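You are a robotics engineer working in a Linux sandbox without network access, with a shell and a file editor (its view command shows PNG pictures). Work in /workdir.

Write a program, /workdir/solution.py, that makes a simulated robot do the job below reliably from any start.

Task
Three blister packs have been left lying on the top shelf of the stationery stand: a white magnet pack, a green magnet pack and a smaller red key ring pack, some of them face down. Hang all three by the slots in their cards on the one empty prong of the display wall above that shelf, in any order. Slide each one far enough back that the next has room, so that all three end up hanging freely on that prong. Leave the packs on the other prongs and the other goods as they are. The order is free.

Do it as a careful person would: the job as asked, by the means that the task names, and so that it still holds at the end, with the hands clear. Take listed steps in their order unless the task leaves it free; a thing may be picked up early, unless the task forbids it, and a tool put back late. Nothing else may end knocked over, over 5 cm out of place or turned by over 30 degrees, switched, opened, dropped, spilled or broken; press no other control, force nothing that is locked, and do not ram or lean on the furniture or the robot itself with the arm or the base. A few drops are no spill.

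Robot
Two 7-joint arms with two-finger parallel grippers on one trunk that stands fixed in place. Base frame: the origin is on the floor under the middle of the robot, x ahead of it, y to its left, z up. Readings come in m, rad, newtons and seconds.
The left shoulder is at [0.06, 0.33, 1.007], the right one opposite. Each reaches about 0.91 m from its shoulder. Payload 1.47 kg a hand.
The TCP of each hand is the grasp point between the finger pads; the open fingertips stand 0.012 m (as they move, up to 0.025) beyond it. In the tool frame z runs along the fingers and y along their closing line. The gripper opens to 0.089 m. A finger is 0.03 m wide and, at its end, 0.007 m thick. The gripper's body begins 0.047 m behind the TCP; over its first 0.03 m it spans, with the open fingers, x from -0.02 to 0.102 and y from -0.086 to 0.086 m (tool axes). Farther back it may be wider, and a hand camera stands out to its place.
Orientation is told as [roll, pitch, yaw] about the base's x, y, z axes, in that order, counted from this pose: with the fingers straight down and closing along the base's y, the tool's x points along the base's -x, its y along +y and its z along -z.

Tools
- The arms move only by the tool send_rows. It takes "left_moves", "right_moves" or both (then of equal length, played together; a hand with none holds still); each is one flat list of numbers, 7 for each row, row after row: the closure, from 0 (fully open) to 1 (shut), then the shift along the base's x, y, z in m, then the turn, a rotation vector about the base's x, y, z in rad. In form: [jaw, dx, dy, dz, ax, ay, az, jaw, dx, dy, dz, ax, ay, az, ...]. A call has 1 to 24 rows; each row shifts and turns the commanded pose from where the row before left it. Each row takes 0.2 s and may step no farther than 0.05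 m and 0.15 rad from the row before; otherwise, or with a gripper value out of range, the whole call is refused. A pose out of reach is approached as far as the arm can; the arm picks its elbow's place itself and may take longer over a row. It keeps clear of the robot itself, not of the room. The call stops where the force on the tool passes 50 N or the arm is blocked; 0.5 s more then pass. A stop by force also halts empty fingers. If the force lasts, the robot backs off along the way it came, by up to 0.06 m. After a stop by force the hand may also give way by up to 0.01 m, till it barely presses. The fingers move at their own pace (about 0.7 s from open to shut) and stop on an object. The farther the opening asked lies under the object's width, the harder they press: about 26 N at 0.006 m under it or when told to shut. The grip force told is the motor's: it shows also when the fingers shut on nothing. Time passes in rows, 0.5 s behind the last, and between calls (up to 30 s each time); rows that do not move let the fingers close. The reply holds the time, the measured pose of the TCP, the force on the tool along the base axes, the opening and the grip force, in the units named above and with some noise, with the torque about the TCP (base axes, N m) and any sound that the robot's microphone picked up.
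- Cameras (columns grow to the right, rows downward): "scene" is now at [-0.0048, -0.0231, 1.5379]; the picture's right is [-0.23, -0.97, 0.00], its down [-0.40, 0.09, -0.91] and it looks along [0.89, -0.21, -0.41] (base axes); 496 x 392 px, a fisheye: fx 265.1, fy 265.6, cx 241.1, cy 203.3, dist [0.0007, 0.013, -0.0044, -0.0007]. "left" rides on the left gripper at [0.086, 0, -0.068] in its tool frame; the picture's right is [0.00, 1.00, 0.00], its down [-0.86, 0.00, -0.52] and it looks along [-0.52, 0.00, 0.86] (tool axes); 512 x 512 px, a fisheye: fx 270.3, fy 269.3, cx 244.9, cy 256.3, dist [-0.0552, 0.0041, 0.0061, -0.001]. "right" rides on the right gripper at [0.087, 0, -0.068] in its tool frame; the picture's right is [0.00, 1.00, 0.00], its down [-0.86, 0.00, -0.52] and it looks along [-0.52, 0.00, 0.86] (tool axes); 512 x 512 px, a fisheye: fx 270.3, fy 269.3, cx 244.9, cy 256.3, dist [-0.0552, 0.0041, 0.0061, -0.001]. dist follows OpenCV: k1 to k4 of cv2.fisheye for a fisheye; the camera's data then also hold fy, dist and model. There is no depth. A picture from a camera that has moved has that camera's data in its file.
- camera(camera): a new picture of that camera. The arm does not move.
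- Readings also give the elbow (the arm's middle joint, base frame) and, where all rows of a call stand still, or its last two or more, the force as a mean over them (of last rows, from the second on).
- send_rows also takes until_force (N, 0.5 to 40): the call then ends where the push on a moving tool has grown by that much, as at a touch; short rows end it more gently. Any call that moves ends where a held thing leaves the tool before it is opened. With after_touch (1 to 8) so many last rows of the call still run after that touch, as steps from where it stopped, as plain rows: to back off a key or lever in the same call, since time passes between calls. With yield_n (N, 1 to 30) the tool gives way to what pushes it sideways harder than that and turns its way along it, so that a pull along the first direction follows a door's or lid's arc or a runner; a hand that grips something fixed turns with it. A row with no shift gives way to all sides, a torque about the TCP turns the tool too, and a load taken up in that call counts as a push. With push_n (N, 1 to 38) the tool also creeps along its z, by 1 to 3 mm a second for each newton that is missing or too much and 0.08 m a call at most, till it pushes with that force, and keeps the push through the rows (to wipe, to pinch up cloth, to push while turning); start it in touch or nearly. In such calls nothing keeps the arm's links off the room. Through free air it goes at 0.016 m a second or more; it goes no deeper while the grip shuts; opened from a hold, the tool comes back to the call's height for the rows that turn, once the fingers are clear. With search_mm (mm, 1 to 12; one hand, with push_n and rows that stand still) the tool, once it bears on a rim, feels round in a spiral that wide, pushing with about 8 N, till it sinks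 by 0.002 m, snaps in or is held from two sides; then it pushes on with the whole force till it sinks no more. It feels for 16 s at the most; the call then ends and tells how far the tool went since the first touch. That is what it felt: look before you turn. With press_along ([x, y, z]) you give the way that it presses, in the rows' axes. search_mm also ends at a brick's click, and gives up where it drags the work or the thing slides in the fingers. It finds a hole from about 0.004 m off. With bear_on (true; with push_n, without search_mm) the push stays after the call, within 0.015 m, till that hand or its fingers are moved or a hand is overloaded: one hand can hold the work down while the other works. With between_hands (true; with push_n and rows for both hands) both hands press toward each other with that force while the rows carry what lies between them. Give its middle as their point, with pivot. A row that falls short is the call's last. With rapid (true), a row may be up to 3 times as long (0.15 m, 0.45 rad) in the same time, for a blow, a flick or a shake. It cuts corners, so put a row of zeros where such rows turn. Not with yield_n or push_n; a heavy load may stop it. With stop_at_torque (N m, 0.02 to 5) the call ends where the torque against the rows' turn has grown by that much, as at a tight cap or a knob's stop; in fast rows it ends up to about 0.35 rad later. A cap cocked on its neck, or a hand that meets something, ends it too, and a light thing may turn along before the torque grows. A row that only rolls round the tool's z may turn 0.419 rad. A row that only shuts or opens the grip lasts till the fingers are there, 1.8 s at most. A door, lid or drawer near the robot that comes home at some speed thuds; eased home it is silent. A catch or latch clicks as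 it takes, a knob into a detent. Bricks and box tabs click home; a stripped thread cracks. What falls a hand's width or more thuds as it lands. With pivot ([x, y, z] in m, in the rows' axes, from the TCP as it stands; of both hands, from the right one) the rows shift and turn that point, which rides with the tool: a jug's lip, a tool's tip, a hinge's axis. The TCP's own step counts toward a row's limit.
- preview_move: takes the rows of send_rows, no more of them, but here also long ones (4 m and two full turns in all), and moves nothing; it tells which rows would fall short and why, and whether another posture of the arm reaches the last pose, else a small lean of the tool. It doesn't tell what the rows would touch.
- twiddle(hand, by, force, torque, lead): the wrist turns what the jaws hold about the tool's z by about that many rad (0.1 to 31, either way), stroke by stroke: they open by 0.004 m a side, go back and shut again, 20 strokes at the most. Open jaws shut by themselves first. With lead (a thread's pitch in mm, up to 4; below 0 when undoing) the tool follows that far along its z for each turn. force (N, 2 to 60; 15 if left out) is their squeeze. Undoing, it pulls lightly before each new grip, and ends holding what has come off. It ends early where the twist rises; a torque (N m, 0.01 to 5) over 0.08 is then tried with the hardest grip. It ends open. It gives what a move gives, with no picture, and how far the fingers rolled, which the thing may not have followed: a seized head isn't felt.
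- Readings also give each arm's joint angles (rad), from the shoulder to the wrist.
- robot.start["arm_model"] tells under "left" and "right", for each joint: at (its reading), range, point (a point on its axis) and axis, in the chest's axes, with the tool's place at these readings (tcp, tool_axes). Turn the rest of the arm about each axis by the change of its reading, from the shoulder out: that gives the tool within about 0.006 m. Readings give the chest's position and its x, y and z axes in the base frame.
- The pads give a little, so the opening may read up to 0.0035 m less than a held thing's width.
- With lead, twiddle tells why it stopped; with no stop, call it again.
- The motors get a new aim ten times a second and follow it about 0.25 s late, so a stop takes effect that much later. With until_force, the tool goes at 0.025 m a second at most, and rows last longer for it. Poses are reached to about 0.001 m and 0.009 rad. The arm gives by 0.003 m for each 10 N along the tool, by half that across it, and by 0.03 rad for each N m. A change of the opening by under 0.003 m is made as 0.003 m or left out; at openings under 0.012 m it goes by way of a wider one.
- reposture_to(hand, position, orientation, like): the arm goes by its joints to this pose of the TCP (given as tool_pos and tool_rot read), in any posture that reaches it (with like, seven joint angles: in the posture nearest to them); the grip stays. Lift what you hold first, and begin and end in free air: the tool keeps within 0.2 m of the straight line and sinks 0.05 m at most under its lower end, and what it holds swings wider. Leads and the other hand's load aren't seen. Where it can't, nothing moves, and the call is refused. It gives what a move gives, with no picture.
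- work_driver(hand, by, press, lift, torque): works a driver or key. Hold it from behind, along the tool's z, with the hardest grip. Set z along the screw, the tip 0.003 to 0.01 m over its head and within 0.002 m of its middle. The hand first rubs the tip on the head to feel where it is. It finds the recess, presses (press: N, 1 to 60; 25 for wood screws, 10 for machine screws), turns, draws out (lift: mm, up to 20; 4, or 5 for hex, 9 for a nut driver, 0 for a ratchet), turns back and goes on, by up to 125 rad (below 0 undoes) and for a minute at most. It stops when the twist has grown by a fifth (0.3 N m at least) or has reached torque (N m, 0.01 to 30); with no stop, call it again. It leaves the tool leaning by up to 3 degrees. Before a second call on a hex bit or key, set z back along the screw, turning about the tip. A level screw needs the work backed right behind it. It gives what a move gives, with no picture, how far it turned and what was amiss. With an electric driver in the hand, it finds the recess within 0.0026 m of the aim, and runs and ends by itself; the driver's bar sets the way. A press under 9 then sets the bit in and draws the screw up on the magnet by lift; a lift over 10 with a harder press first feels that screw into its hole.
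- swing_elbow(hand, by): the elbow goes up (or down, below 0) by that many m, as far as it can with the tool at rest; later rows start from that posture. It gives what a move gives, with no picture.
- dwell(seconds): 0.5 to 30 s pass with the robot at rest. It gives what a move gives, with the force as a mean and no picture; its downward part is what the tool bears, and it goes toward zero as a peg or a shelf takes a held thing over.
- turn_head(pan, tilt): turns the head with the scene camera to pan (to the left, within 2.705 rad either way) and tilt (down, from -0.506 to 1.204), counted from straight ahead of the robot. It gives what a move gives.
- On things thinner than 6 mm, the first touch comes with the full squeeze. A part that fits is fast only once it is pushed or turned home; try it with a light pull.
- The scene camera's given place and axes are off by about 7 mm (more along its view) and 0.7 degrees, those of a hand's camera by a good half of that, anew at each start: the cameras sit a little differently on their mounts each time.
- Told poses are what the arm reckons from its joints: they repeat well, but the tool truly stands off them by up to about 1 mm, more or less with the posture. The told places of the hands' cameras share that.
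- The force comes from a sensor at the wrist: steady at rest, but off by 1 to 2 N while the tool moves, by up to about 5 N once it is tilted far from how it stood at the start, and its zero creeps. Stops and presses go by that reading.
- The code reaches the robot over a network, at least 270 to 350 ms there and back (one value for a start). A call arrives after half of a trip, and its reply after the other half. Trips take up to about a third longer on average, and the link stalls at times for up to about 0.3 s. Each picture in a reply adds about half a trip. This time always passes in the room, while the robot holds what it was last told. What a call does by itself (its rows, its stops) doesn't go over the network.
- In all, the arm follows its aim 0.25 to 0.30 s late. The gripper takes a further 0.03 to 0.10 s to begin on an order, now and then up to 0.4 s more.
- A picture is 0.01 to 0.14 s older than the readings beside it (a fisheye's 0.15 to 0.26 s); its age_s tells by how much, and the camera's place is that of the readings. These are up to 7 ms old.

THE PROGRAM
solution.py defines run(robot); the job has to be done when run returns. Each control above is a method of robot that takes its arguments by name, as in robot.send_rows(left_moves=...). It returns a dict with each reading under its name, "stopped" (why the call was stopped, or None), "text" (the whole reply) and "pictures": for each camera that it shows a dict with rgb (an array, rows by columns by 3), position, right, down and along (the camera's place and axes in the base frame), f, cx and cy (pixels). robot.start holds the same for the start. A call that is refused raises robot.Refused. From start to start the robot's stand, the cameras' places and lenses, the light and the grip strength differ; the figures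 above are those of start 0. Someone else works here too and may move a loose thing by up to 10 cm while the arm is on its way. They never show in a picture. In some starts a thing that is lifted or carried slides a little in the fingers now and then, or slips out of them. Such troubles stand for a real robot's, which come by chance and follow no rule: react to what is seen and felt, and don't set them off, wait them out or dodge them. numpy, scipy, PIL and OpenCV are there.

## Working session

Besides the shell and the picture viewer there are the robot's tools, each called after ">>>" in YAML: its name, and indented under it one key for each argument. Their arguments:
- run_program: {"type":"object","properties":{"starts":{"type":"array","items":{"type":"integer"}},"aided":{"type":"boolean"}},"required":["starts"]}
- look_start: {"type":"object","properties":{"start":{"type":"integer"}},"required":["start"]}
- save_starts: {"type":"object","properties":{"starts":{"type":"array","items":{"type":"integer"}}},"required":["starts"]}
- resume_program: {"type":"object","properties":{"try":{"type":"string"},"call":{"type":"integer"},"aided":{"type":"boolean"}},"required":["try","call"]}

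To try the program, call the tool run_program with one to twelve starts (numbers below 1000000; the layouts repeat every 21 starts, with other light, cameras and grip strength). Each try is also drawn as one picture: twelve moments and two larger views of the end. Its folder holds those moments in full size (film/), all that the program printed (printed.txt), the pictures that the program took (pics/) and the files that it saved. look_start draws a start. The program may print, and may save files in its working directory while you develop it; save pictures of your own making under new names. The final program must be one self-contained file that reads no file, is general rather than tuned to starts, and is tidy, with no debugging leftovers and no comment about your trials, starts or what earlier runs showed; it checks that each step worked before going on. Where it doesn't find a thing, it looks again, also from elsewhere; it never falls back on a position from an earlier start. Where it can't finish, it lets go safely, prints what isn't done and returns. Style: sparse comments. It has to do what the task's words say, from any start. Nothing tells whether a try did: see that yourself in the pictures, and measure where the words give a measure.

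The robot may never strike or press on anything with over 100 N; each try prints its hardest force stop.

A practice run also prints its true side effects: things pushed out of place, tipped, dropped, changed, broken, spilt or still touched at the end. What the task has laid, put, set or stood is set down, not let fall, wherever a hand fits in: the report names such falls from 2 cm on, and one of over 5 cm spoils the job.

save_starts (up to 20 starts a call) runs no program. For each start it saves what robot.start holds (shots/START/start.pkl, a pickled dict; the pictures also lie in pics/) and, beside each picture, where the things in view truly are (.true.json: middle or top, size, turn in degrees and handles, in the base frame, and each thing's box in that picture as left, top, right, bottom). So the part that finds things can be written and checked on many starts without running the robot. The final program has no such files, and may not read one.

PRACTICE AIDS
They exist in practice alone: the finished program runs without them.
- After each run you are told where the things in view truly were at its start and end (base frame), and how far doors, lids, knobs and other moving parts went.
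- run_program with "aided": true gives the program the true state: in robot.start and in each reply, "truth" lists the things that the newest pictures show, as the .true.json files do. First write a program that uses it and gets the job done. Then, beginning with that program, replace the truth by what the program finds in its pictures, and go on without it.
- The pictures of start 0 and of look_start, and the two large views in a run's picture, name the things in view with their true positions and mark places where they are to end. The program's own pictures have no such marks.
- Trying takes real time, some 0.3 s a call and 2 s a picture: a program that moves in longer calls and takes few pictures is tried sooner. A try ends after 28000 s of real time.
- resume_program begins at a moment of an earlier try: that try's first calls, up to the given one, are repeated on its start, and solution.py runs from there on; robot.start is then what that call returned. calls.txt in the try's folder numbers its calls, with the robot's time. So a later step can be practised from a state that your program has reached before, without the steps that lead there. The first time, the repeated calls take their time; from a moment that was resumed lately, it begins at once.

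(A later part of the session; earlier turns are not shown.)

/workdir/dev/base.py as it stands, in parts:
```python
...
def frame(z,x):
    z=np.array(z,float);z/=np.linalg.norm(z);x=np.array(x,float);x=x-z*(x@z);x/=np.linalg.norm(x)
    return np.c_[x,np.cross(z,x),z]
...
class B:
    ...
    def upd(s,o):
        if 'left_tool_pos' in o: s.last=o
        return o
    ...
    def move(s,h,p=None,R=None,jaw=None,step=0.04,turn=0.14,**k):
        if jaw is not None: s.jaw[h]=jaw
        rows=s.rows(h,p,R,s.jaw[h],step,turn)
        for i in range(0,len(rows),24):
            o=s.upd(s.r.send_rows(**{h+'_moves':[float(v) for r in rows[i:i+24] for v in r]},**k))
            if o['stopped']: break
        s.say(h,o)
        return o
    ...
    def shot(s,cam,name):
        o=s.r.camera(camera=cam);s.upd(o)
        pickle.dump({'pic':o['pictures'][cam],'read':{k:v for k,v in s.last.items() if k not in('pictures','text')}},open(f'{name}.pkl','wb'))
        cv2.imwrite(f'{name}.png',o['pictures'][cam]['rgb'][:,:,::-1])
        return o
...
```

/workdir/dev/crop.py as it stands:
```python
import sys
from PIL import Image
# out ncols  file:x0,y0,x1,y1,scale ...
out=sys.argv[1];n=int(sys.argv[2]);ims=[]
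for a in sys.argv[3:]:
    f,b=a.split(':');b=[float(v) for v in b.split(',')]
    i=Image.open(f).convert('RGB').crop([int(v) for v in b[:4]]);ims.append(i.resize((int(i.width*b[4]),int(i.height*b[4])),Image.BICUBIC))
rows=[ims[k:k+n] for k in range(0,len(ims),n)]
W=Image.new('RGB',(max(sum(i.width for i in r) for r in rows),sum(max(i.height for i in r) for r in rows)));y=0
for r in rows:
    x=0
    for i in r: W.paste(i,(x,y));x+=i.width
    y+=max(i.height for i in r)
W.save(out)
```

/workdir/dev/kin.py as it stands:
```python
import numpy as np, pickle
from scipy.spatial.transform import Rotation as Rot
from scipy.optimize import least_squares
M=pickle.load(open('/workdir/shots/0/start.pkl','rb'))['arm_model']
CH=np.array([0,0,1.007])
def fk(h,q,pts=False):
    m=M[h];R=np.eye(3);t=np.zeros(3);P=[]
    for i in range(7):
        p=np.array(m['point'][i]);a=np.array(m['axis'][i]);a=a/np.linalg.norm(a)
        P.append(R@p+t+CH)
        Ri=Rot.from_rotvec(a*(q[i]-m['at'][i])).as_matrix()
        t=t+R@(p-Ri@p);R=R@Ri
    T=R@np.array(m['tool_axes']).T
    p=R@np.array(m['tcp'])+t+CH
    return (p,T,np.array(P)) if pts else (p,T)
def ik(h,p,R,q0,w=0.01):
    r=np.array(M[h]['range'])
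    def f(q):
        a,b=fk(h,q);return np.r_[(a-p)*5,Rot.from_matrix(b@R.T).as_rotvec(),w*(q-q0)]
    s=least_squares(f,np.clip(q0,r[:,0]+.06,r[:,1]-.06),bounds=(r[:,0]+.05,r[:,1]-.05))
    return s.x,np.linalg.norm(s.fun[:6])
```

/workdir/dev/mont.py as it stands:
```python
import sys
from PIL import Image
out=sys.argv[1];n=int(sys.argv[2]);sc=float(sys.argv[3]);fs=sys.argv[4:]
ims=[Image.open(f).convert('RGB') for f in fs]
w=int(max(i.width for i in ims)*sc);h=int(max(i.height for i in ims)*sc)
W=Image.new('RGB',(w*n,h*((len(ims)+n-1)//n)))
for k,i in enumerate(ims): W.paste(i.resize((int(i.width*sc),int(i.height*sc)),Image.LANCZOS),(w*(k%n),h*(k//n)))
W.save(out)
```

>>> run_program:
  starts: [0]
  aided: true

```text
start 0: the program crashed; ended at 130 s after 78 calls; force stops 0; side effects: none; picture: runs/010_start0/film.png
truly, at the start (base frame, m): magnet pack middle [0.56, 0.23, 0.785], turned 180.0 degrees; empty shop hook top [0.67, 0.0, 1.24], turned -90.0 degrees; magnet pack middle [0.53, -0.108, 0.785], turned 180.0 degrees; key ring pack middle [0.53, -0.268, 0.785], turned 180.0 degrees; twine pack middle [0.649, 0.162, 1.402], turned -90.0 degrees; padlock pack middle [0.649, 0.0, 1.402], turned -90.0 degrees; eraser pack middle [0.649, -0.163, 1.402], turned -90.0 degrees; binder clip pack middle [0.649, 0.162, 1.162], turned -90.0 degrees; padlock pack middle [0.679, 0.0, 1.402], turned -90.0 degrees; key tag pack middle [0.649, -0.163, 1.162], turned -90.0 degrees; binder clip pack middle [0.679, 0.162, 1.162], turned -90.0 degrees; twine pack middle [0.648, -0.325, 1.402], turned -90.0 degrees; eraser pack middle [0.649, 0.325, 1.402], turned -90.0 degrees; binder clip pack middle [0.648, -0.325, 1.162], turned -90.0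 degrees; key tag pack middle [0.649, 0.325, 1.162], turned -90.0 degrees
truly, at the end (base frame, m): magnet pack middle [0.56, 0.23, 0.785], turned 180.0 degrees; empty shop hook top [0.67, 0.0, 1.24], turned -90.0 degrees; magnet pack middle [0.697, 0.001, 1.162], turned -90.0 degrees; key ring pack middle [0.608, -0.233, 0.785], turned 176.0 degrees; sticky notes middle [0.475, 0.363, 0.795], turned -93.0 degrees; sticky notes middle [0.475, 0.363, 0.785], turned -93.0 degrees; sticky notes middle [0.474, 0.267, 0.805], turned -86.0 degrees; sticky notes middle [0.474, 0.267, 0.795], turned -86.0 degrees; sticky notes middle [0.475, 0.459, 0.795], turned -93.0 degrees; sticky notes middle [0.474, 0.267, 0.785], turned -86.0 degrees; sticky notes middle [0.475, 0.459, 0.785], turned -93.0 degrees; key tag pack middle [0.649, 0.325, 1.162], turned -90.0 degrees; magnet pack middle [0.649, 0.487, 1.162], turned -90.0 degrees; binder clip pack middle [0.649, 0.162, 1.162], turned -90.0 degrees; notebook middle [0.543, 0.633, 0.799], turned -86.0 degrees; key tag pack middle [0.649, -0.163, 1.162], turned -90.0 degrees
Traceback (most recent call last):
  File "solution.py", line 83, in run
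    b.rep(h,grip-u*0.05+[0,0,0.08],P,like=[1.3,0.7,-0.1,2.6,-1.9,1.5,-1.5 if up else 1.6]);hold(b,h,0.025)
    ~~~~~^^^^^^^^^^^^^^^^^^^^^^^^^^^^^^^^^^^^^^^^^^^^^^^^^^^^^^^^^^^^^^^^^^^^^^^^^^^^^^^^^
  File "solution.py", line 35, in rep
    o=s.upd(s.r.reposture_to(hand=h,position=[float(v) for v in p],orientation=[float(v) for v in rpy(R)],**k));s.say(h,o);return o
            ~~~~~~~~~~~~~~~~^^^^^^^^^^^^^^^^^^^^^^^^^^^^^^^^^^^^^^^^^^^^^^^^^^^^^^^^^^^^^^^^^^^^^^^^^^^^^^^^^^
Refused: it found no way there; nothing moved
```

```bash
cd /workdir/runs/010_start0; sed -e 's/, /,/g' log.txt | cut -c1-190
```

```text
l 2.3  [0.4803,0.1705,1.0604] [0.0,0.002,0.0] F [0.0,0.2,0.2] T [-0.03,0.0,0.0] w 0.0888 q [0.5,-0.1,-0.2,1.9,-0.0,1.4,-2.8]
r 4.8  [0.4803,-0.1706,1.0603] [-0.002,0.003,-0.002] F [-0.3,0.0,0.0] T [0.0,-0.05,0.01] w 0.0888 q [0.8,-0.1,-0.4,1.9,-0.0,1.4,-2.7]
l 8.8  [0.2996,0.3499,1.15] [0.0,0.0,0.0] F [-0.1,-0.1,-0.1] T [0.01,-0.02,0.0] w 0.0888 q [0.6,-0.8,-0.3,2.1,-0.3,1.8,-2.8]
===== g
r 12.1  [0.4502,-0.1255,1.0003] [-0.003,0.0,-1.574] F [0.0,-0.1,-0.3] T [0.02,0.0,0.0] w 0.0888 q [0.7,-0.1,-0.2,2.1,-0.0,1.2,-1.1]
r 13.7  [0.5316,-0.1254,0.9054] [-0.002,0.003,-1.571] F [0.0,0.0,0.4] T [0.0,-0.02,0.0] w 0.0384 q [0.6,0.2,-0.3,2.0,0.1,1.0,-1.2]
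  TRUE [0.53,-0.108,0.785] 180.0 90
r 15.7  [0.5284,-0.1257,0.822] [0.002,0.0,-1.569] F [-0.4,-0.1,-0.1] T [0.03,-0.06,0.0] w 0.0384 q [0.7,0.3,-0.3,2.1,0.1,0.8,-1.3]
r 17.5 5 (right hand): the force on the tool changed [0.5302,-0.1256,0.8151] [0.002,0.0,-1.569] F [-0.2,-0.2,0.1] T [0.03,-0.03,0.0] w 0.0384 q [0.7,0.4,-0.3,2.1,0.1,0.7,-1.3]
r 18.6  [0.5303,-0.1255,0.815] [0.002,0.0,-1.569] F [-1.0,-0.7,3.5] T [0.0,0.07,0.01] w 0.0384 q [0.7,0.4,-0.3,2.1,0.1,0.7,-1.3]
r 20.0  [0.5304,-0.1255,0.8149] [0.002,0.0,-1.569] F [-1.2,-0.7,3.5] T [0.0,0.06,0.01] w 0.0389 q [0.7,0.4,-0.3,2.1,0.1,0.7,-1.3]
r 23.3  [0.5317,-0.0216,0.8152] [0.004,-0.002,-1.569] F [-0.6,-3.2,7.1] T [0.0,0.14,0.06] w 0.0384 q [0.8,0.5,-0.2,1.8,0.1,0.8,-1.1]
  TRUE [0.532,-0.004,0.785] 180.0 90
r 27.4  [0.5313,-0.0199,0.815] [-0.004,0.002,-3.14] F [1.4,-0.2,6.7] T [-0.03,0.02,0.05] w 0.0389 q [1.0,0.5,-0.5,1.8,0.3,0.8,0.4]
  TRUE [0.546,-0.007,0.785] 120.0 90
r 30.8  [0.4438,-0.0197,0.8149] [-0.004,0.002,-3.141] F [1.9,0.8,5.1] T [-0.09,-0.01,0.03] w 0.0384 q [1.1,0.3,-0.5,2.1,0.2,0.7,0.5]
r 32.3  [0.4407,-0.0206,0.9011] [0.002,-0.004,-3.14] F [-0.3,0.0,-0.5] T [0.01,-0.04,0.01] w 0.0384 q [1.2,0.2,-0.5,2.1,0.1,0.9,0.6]
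  TRUE [0.457,-0.007,0.785] 120.0 90
r 34.2  [0.3606,-0.0499,0.9801] [0.0,-0.002,-3.14] F [-0.2,0.0,-0.2] T [0.01,-0.01,0.0] w 0.0252 q [1.2,-0.2,-0.4,2.2,-0.1,1.1,0.8]
l 38.2  [0.4201,0.1243,0.9795] [0.005,0.002,1.571] F [0.1,-0.3,-0.1] T [0.04,0.02,0.0] w 0.0888 q [0.4,-0.2,0.1,2.2,0.0,1.1,-1.1]
r 42.0  [0.3467,-0.071,0.8673] [1.573,0.0,-1.049] F [-0.2,-1.3,-1.0] T [-0.06,-0.11,0.11] w 0.0252 q [1.4,0.2,-0.3,3.0,-2.5,1.6,1.6]
r 43.1  [0.3469,-0.0708,0.8676] [1.573,0.0,-1.05] F [-0.2,-1.3,-0.9] T [-0.06,-0.1,0.12] w 0.0252 q [1.4,0.2,-0.3,3.0,-2.5,1.6,1.6]
r 44.9  [0.347,-0.0702,0.7876] [1.574,0.0,-1.051] F [-0.6,-1.4,-0.8] T [-0.07,-0.09,0.11] w 0.0252 q [1.4,0.7,-0.1,2.9,-2.4,1.8,1.9]
r 48.2 10 (right hand): the force on the tool change [0.381,-0.0504,0.7871] [1.567,0.006,-1.042] F [-1.3,-1.3,-0.7] T [-0.08,-0.08,0.1] w 0.0252 q [1.3,0.6,-0.2,2.8,-2.5,1.7,1.8]
r 49.6  [0.3811,-0.0505,0.7873] [1.569,0.003,-1.042] F [-0.3,-1.7,-0.2] T [-0.08,-0.15,0.1] w 0.0029 q [1.3,0.7,-0.2,2.8,-2.5,1.7,1.8]
r 50.9  [0.3811,-0.0505,0.7873] [1.569,0.003,-1.042] F [-0.1,-1.7,0.1] T [-0.08,-0.16,0.1] w 0.0029 q [1.3,0.7,-0.2,2.8,-2.5,1.7,1.8]
  TRUE [0.457,-0.007,0.786] 120.0 90
slot [-0.00110749  0.          0.1597271 ]
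l 53.6  [0.4498,0.1997,1.1999] [0.005,0.002,1.571] F [-0.1,0.0,-0.2] T [-0.02,0.0,0.0] w 0.0888 q [0.3,-0.1,0.0,1.5,0.0,1.8,-1.2]
l 55.8  [0.5651,0.086,1.291] [-0.866,-0.005,1.569] F [-0.3,0.4,0.1] T [-0.08,-0.04,-0.05] w 0.0888 q [0.4,-0.2,0.2,1.7,-0.5,0.9,-0.8]
r 57.6  [0.381,-0.0511,0.8025] [1.565,0.004,-1.042] F [-0.1,-1.4,-1.1] T [-0.07,-0.1,0.14] w 0.0029 q [1.3,0.6,-0.2,2.8,-2.6,1.7,1.8]
r 60.0  [0.4689,-0.0183,0.8992] [1.567,-0.003,-1.045] F [-0.5,-1.4,-1.1] T [-0.08,-0.1,0.1] w 0.0029 q [1.2,0.2,-0.5,2.7,-2.9,1.3,1.6]
r 64.1  [0.4713,-0.0199,0.9207] [-2.958,-1.571,-2.799] F [-0.3,-1.1,-1.1] T [-0.07,-0.1,0.08] w 0.0029 q [1.4,0.1,-0.6,2.7,-2.9,1.2,-0.0]
r 67.3  [0.4702,-0.0208,0.9188] [-1.569,-0.002,2.098] F [-0.4,-1.5,-0.8] T [-0.1,-0.05,0.13] w 0.0029 q [1.5,0.1,-0.8,2.7,-2.9,1.2,-1.6]
r 69.6  [0.4435,-0.0008,1.1658] [-2.127,-0.003,1.565] F [-0.6,-1.7,-1.4] T [-0.26,-0.01,0.24] w 0.0029 q [1.6,-0.0,-0.5,2.5,-2.3,1.8,-2.2]
r 71.3  [0.4773,-0.0015,1.1734] [-2.128,0.005,1.572] F [-0.5,-1.4,-1.4] T [-0.24,-0.02,0.21] w 0.0029 q [1.6,-0.0,-0.5,2.4,-2.3,1.7,-2.2]
  TRUE [0.547,0.001,1.218] -89.0 58
r 72.8  [0.4833,-0.001,1.1655] [-2.138,0.0,1.572] F [-0.4,-1.8,-1.4] T [-0.27,-0.03,0.25] w 0.0029 q [1.5,0.0,-0.5,2.4,-2.3,1.7,-2.1]
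  slot at [-2.   0.3 11.3]
r 73.8  [0.483,-0.0009,1.1657] [-2.128,-0.004,1.574] F [-0.7,-1.9,-1.5] T [-0.28,-0.01,0.27] w 0.0029 q [1.5,0.0,-0.5,2.4,-2.3,1.7,-2.1]
  slot at [-1.4  0.3 10.2]
r 76.5  [0.487,-0.0009,1.1567] [-2.128,0.005,1.563] F [-0.3,-1.9,-0.5] T [-0.26,-0.06,0.24] w 0.0029 q [1.5,0.1,-0.5,2.4,-2.3,1.7,-2.1]
  slot at [ 2.6 -0.4  1.2]
r 79.9  [0.5213,-0.0016,1.1164] [-2.449,-0.005,1.578] F [-0.5,-1.8,1.4] T [-0.25,-0.12,0.15] w 0.0029 q [1.5,0.6,-0.6,2.2,-2.3,1.9,-1.8]
  slot at [ 3.3 -0.4 -0.7]
r 83.1  [0.5587,-0.0007,1.0949] [-2.691,0.005,1.567] F [-2.0,-1.8,1.4] T [-0.34,-0.18,0.14] w 0.0032 q [1.3,0.9,-0.6,1.9,-2.2,2.1,-1.6]
  slot at [ 8.3  0.9 -1.3]
r 87.1  [0.62,-0.0008,1.0952] [-2.686,0.0,1.567] F [-1.6,-1.6,1.4] T [-0.33,-0.26,0.14] w 0.0032 q [1.2,1.0,-0.6,1.7,-2.2,2.0,-1.6]
r 88.8  [0.6211,-0.0008,1.0934] [-2.677,-0.002,1.569] F [-0.9,-1.8,-1.3] T [-0.37,0.16,0.15] w 0.0199 q [1.2,1.0,-0.6,1.7,-2.2,2.0,-1.6]
  TRUE [0.659,0.001,1.169] -90.0 21
r 92.2  [0.5984,-0.0004,1.0482] [-2.677,-0.002,1.569] F [-0.7,-2.1,-1.4] T [-0.4,0.12,0.18] w 0.0199 q [1.2,1.1,-0.6,1.8,-2.2,2.0,-1.6]
  TRUE [0.698,0.001,1.162] -90.0 1
r 94.0 3 (right hand): the arm was blocked; the comm [0.5714,-0.0073,1.0434] [-2.675,-0.002,1.569] F [-0.6,-1.6,-1.1] T [-0.33,0.13,0.14] w 0.0199 q [1.3,1.0,-0.6,1.8,-2.1,2.1,-1.6]
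  TRUE [0.696,0.001,1.162] -90.0 1
l 97.2  [0.4494,0.2003,1.2005] [-0.002,0.0,1.574] F [-0.2,-0.2,-0.4] T [0.02,-0.02,0.0] w 0.0888 q [0.3,-0.1,0.0,1.5,0.0,1.8,-1.2]
l 99.3  [0.2998,0.3489,1.1487] [-0.004,0.002,1.573] F [-0.5,-0.3,-0.1] T [0.04,-0.05,0.01] w 0.0888 q [0.2,-0.8,-0.2,2.1,-0.1,1.8,-1.5]
r 102.7  [0.3801,-0.1995,0.9999] [0.0,-0.002,-1.571] F [-0.3,-0.1,-0.1] T [0.03,-0.04,0.01] w 0.0199 q [0.4,-0.4,-0.0,2.4,-0.0,1.2,-1.2]
===== r
r 104.2  [0.4503,-0.2799,1.0002] [-0.002,-0.002,-1.571] F [0.0,-0.3,-0.1] T [0.06,-0.01,0.01] w 0.0199 q [0.3,-0.3,-0.2,2.2,-0.1,1.2,-1.4]
r 105.8  [0.5302,-0.2794,0.9066] [0.0,0.006,-1.571] F [0.0,0.0,0.4] T [0.01,-0.03,0.0] w 0.0228 q [0.3,0.1,-0.2,2.1,0.0,0.9,-1.5]
  TRUE [0.53,-0.268,0.785] 180.0 90
r 107.8  [0.5289,-0.2797,0.8235] [0.002,0.004,-1.571] F [-0.2,-0.1,-0.1] T [0.02,-0.04,0.01] w 0.0228 q [0.3,0.2,-0.2,2.2,0.1,0.7,-1.5]
r 109.8  [0.53,-0.2798,0.8062] [0.002,-0.005,-1.571] F [-0.4,0.0,-0.2] T [0.0,-0.07,0.02] w 0.0228 q [0.3,0.3,-0.2,2.2,0.1,0.7,-1.5]
r 110.9  [0.5301,-0.2798,0.8052] [0.002,-0.005,-1.571] F [0.0,-0.3,1.9] T [0.05,0.04,0.02] w 0.0228 q [0.3,0.3,-0.2,2.2,0.1,0.7,-1.5]
r 112.3  [0.53,-0.2798,0.8052] [0.0,-0.004,-1.571] F [0.3,-0.3,2.3] T [0.04,0.04,0.02] w 0.0228 q [0.3,0.3,-0.2,2.2,0.1,0.7,-1.5]
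r 115.5  [0.5299,-0.0207,0.8051] [0.0,-0.007,-1.571] F [0.4,-3.7,5.5] T [0.06,0.05,0.06] w 0.0228 q [0.6,0.5,-0.0,1.8,0.0,0.8,-1.0]
  TRUE [0.608,-0.233,0.785] 176.0 90
r 119.9  [0.5313,-0.0177,0.805] [-0.002,-0.002,-3.14] F [0.8,-0.3,6.9] T [-0.07,-0.12,-0.03] w 0.0216 q [0.8,0.5,-0.3,1.8,0.2,0.8,0.4]
  TRUE [0.56,0.23,0.785] 180.0 90
r 123.2  [0.4379,-0.0188,0.8052] [0.0,0.0,-3.14] F [3.7,-0.7,6.4] T [-0.09,-0.11,0.08] w 0.0216 q [1.0,0.3,-0.3,2.2,0.1,0.7,0.6]
r 124.7  [0.4354,-0.0211,0.8916] [-0.002,-0.003,3.139] F [0.1,0.2,-0.5] T [-0.02,0.02,0.01] w 0.0216 q [1.0,0.1,-0.3,2.1,0.1,0.9,0.6]
  TRUE [0.56,0.23,0.785] 180.0 90
r 126.8  [0.3601,-0.0495,0.9804] [-0.004,-0.002,3.139] F [0.1,-0.4,-0.3] T [0.06,0.02,0.01] w 0.0248 q [1.0,-0.2,-0.2,2.2,-0.1,1.1,0.8]
l 129.0  [0.4198,0.3605,0.9791] [0.005,-0.002,1.565] F [-0.2,-0.5,0.1] T [0.08,-0.05,0.0] w 0.0888 q [0.3,-0.4,-0.3,2.4,-0.1,1.2,-1.6]
```

```bash
cd /workdir/runs/010_start0; python ../../dev/crop.py /tmp/a.png 4 gobs1.png:130,0,380,250,1.5 gobs2.png:130,0,380,250,1.5 gobs58.png:130,0,380,250,1.5 gobs40.png:130,0,380,250,1.5 gobs26.png:130,0,380,250,1.5 gback.png:130,0,380,250,1.5 ghung.png:130,0,380,250,1.5 gown2.png:130,60,380,310,1.5 surveyL.png:0,0,512,512,.73 surveyR.png:0,0,512,512,.73 gout.png:0,0,512,512,.73 gtop0.png:0,0,512,512,.73
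cd ../../dev; python -c "
from kin import *
np.set_printoptions(precision=3,suppress=True)
from base import frame
q=np.array([1.2,1.0,-0.6,1.7,-2.2,2.0,-1.6])
for ph,p in((26,[0.621,0,1.094]),(26,[0.598,0,1.048]),(26,[0.5714,-0.007,1.043]),(32,[0.61,0,1.10]),(40,[0.56,0,1.08])):
  a=np.radians(ph);q,e=ik('right',np.array(p),frame([np.sin(a),0,np.cos(a)],[0,-1,0]),q);print(ph,q,round(e,4));print(fk('right',q,True)[2][3:].ravel())
print(M['right']['range'])
"
```

```text
26 [ 1.195  1.002 -0.635  1.721 -2.235  1.969 -1.643] 0.0
[ 0.188 -0.091  1.129  0.445 -0.006  0.905  0.445 -0.006  0.905  0.555
  0.     0.959]
26 [ 1.204  1.071 -0.577  1.742 -2.167  2.055 -1.612] 0.0
[ 0.187 -0.081  1.109  0.422 -0.003  0.859  0.422 -0.003  0.859  0.532
  0.     0.913]
26 [ 1.247  1.036 -0.563  1.841 -2.133  2.109 -1.586] 0.0
[ 0.174 -0.078  1.118  0.395 -0.008  0.854  0.395 -0.008  0.854  0.506
 -0.007  0.908]
32 [ 1.26   0.878 -0.636  1.855 -2.257  1.9   -1.666] 0.0
[ 0.167 -0.099  1.162  0.415 -0.007  0.931  0.415 -0.007  0.931  0.531
  0.     0.973]
40 [ 1.381  0.719 -0.597  2.087 -2.224  1.889 -1.698] 0.0
[ 0.131 -0.114  1.199  0.344 -0.01   0.939  0.344 -0.01   0.939  0.464
  0.     0.965]
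[[-3.05433, 3.05433], [-2.02458, 2.05949], [-3.05433, 3.05433], [-0.05236, 3.15905], [-3.05433, 3.05433], [-1.65806, 3.10669], [-3.05433, 3.05433]]
```

View /tmp/a.png

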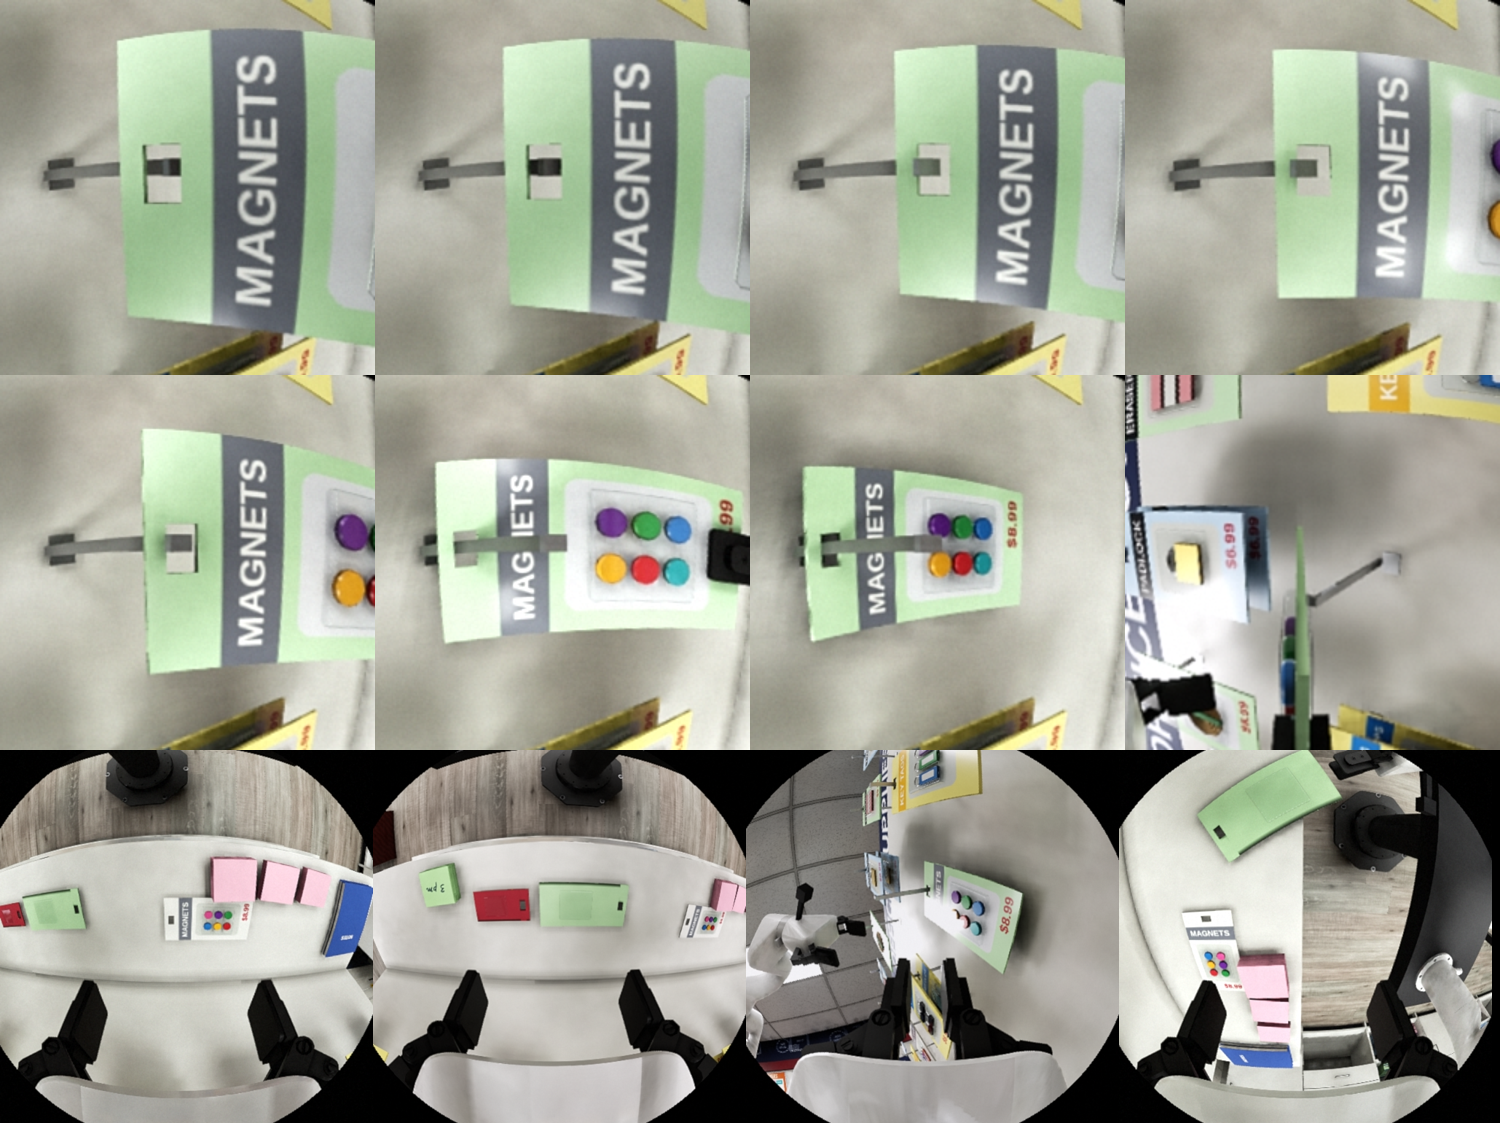

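```bash
cd /workdir/runs/010_start0; grep -n -i block calls.txt printed.txt | cut -c1-400; ls film; sed -n 48,56p calls.txt | cut -c1-200; python ../../dev/mont.py /tmp/a.png 2 1.3 film/*08* film/*09* ghung.png ghungown.png 2>&1
```

```text
00_0s.png
01_12s.png
02_23s.png
03_38s.png
04_51s.png
05_64s.png
06_70s.png
07_80s.png
08_92s.png
09_103s.png
10_116s.png
11_130s.png
48 83.1 s send_rows
49 83.5 s camera
50 87.1 s send_rows
51 87.4 s camera
52 88.8 s send_rows
53 89.2 s camera
54 92.2 s send_rows
55 92.5 s camera
56 94.0 s send_rows
```

View /tmp/a.png

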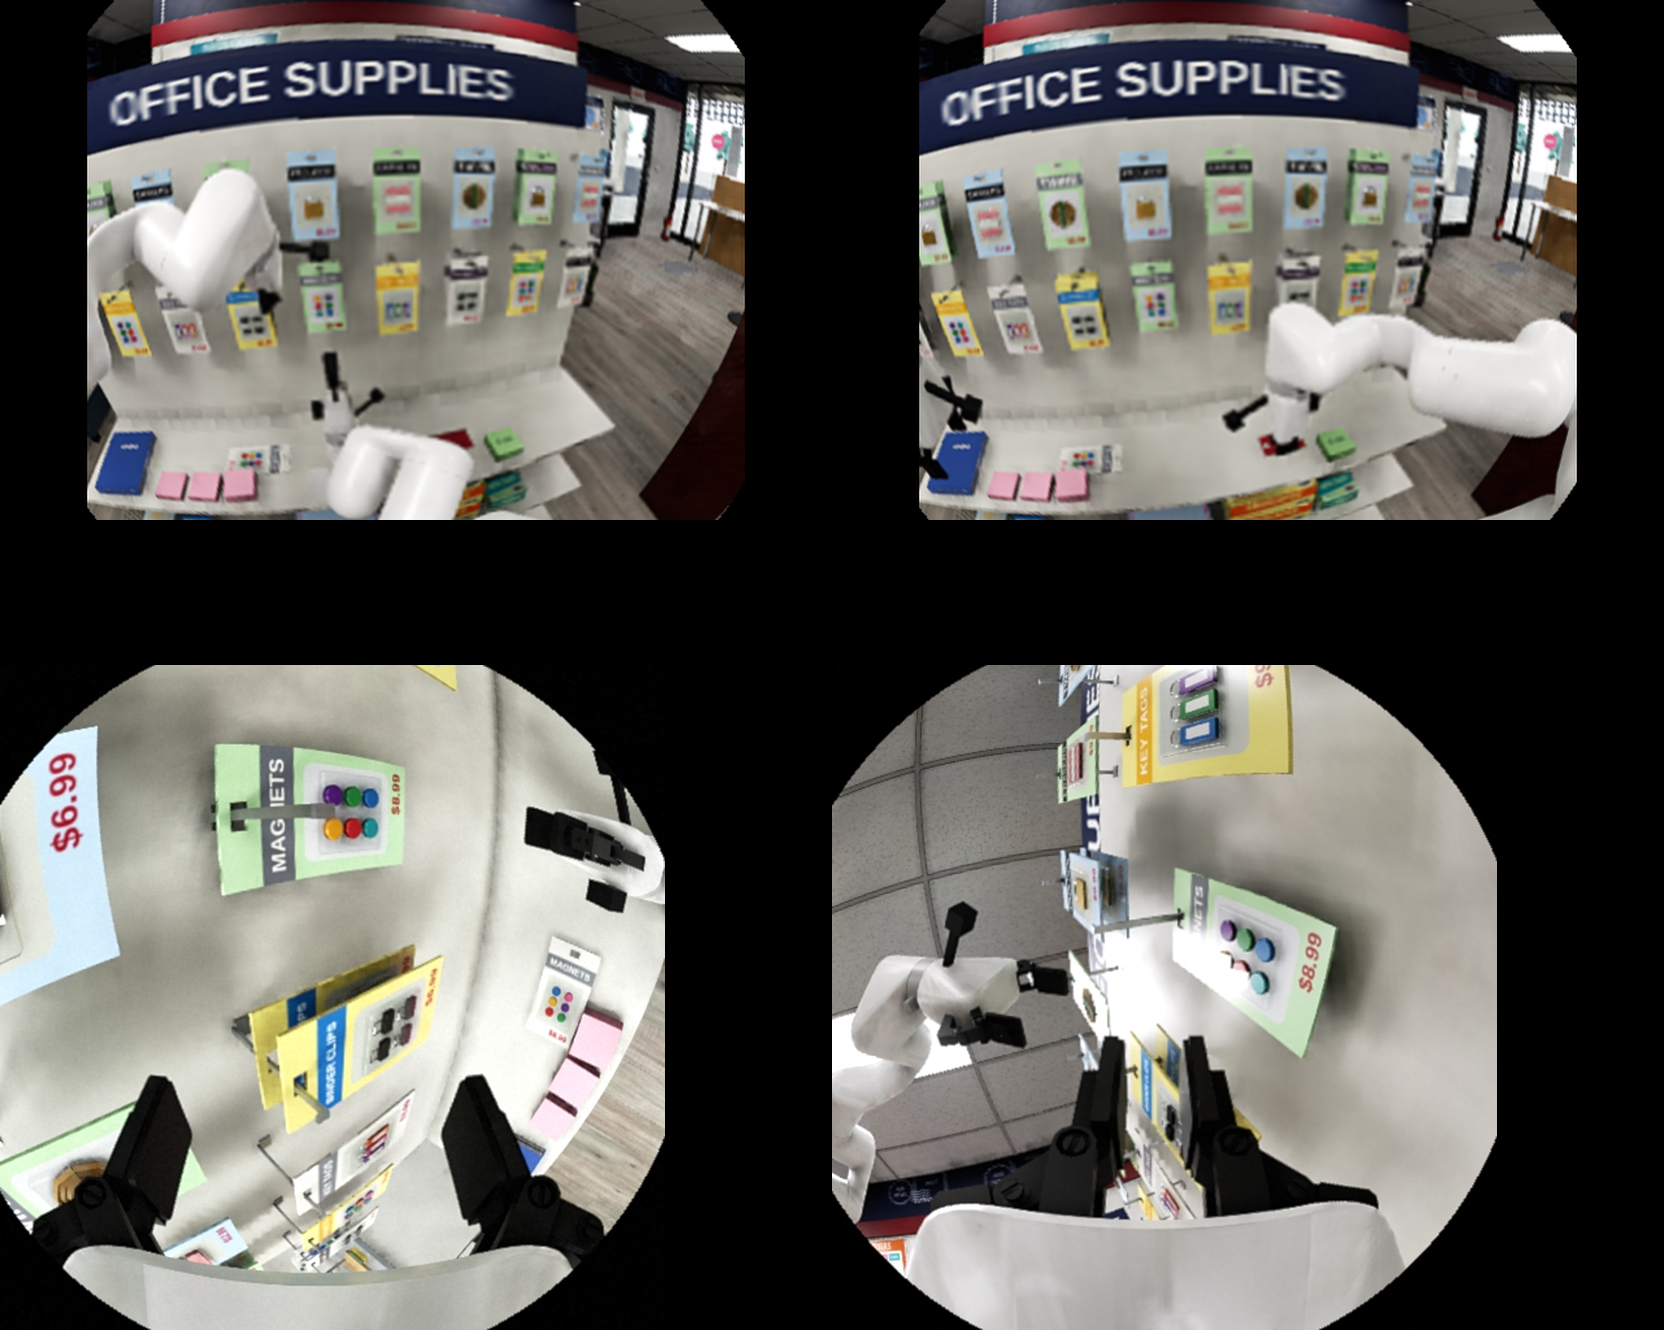

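```bash
cd /workdir/dev; python -c "
from kin import *
np.set_printoptions(precision=2,suppress=True)
from base import frame
for tip in ([.62,0,1.24],[.67,0,1.24],[.62,.05,1.24]):
  q=np.array([0.35, -0.17, 0.22, 1.66, -0.5, 0.93, -0.85])
  a=.88;R=frame([np.cos(a),0,-np.sin(a)],[0,-1,0])
  for o in ([-.1,0,.1],[-.1,-.07,.1],[-.125,-.02,.065],[-.07,.02,.12],[-.2,0,.14]):
    q,e=ik('left',np.array(tip)+o-R@[.0865,0,-.0677],R,q);print(q,round(e,4),end=' | ')
  print()
print('lean')
for h,q,ys in (('right',[0.6,0.2,-0.2,2.1,0.1,1.0,0],(-.25,0,)),('left',[0.4,-0.2,0.1,2.2,0.0,1.1,0],(0.,.25))):
 for y in ys:
  for x in (.66,.71):
    a=.7;R=frame([np.sin(a),0,-np.cos(a)],[1,0,0]);q1,e=ik(h,np.array([x,y,.81]),R,np.array(q));print(h,x,y,q1,round(e,4),fk(h,q1,True)[2][[3,5]].ravel())
"
cat > e8.py <<'E'
def run(robot):
    b=B(robot);b.say=lambda h,o:(print(h,o['stopped']) if o['stopped'] else None)
    def down(a): return frame([0,0,-1],[np.cos(a),np.sin(a),0])
    b.move('left',[0.46,0.17,1.06]);b.move('right',[0.46,-0.17,1.06])
    T=b.shot('left','surveyL')['truth']+b.shot('right','surveyR')['truth']
    b.move('left',[0.3,0.35,1.1]);b.move('right',[0.3,-0.35,1.1]);b.upd(robot.turn_head(pan=0,tilt=0.45))
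    T+=b.shot('scene','scene')['truth'];pickle.dump(T,open('truth.pkl','wb'))
    tip=np.array([t for t in T if t['name']=='empty shop hook'][0]['top'])-[.05,0,0]
    a=.88;R=frame([np.cos(a),0,-np.sin(a)],[0,-1,0])
    b.move('left',[0.4,0.2,1.25],R,jaw=1.)
    for i,o in enumerate(([-.2,-.03,.14],[-.1,-.07,.1],[-.125,-.02,.065],[-.07,.02,.12],[-.1,0,.1])):
        b.move('left',tip+o-R@[.0865,0,-.0677],R);b.shot('left','prong%d'%i)
E
cat base.py e8.py > ../solution.py
```

```text
[ 0.36 -0.06  0.22  1.46 -0.37  1.17 -0.95] 0.0001 | [ 0.47  0.11  0.28  1.25 -0.49  1.27 -0.81] 0.0001 | [ 0.44 -0.13  0.19  1.63 -0.41  1.1  -0.85] 0.0001 | [ 0.38  0.03  0.14  1.3  -0.35  1.21 -1.03] 0.0001 | [ 0.43 -0.27  0.24  1.52 -0.36  1.33 -0.9 ] 0.0001 | 
[ 0.34  0.1   0.22  1.27 -0.39  1.18 -0.99] 0.0002 | [ 0.49  0.28  0.23  1.03 -0.5   1.3  -0.88] 0.0002 | [ 0.42  0.01  0.17  1.48 -0.41  1.09 -0.9 ] 0.0002 | [ 0.36  0.21  0.14  1.07 -0.35  1.25 -1.08] 0.0002 | [ 0.41 -0.14  0.22  1.4  -0.37  1.31 -0.94] 0.0001 | 
[ 0.33 -0.15  0.13  1.56 -0.3   1.12 -1.06] 0.0001 | [ 0.41 -0.02  0.21  1.4  -0.41  1.19 -0.91] 0.0001 | [ 0.39 -0.23  0.13  1.74 -0.35  1.05 -0.96] 0.0001 | [ 0.34 -0.06  0.07  1.4  -0.28  1.16 -1.13] 0.0001 | [ 0.38 -0.37  0.17  1.62 -0.3   1.29 -1.01] 0.0001 | 
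lean
right 0.66 -0.25 [ 0.41  0.52 -0.23  2.24  0.15 -0.3   0.09] 0.0003 [ 0.24 -0.27  1.24  0.44 -0.26  0.95]
right 0.71 -0.25 [ 0.35  0.62 -0.2   2.05  0.15 -0.2   0.07] 0.0002 [ 0.26 -0.27  1.22  0.49 -0.26  0.95]
right 0.66 0 [ 1.21  0.86 -0.71  1.84  0.28  0.07  0.56] 0.0003 [ 0.18 -0.11  1.17  0.45 -0.04  0.96]
right 0.71 0 [ 1.04  0.93 -0.63  1.63  0.21  0.14  0.57] 0.0003 [ 0.22 -0.12  1.15  0.5  -0.04  0.96]
left 0.66 0.0 [ 1.18  0.84 -0.69  1.84  0.13  0.06  0.67] 0.0004 [0.18 0.12 1.17 0.46 0.05 0.96]
left 0.71 0.0 [ 0.99  0.9  -0.59  1.64  0.03  0.13  0.7 ] 0.0004 [0.22 0.13 1.15 0.51 0.05 0.96]
left 0.66 0.25 [ 0.39  0.52 -0.21  2.24  0.19 -0.3   0.05] 0.0003 [0.24 0.27 1.24 0.44 0.25 0.95]
left 0.71 0.25 [ 0.35  0.62 -0.2   2.05  0.14 -0.2   0.08] 0.0003 [0.26 0.27 1.22 0.49 0.26 0.95]
```

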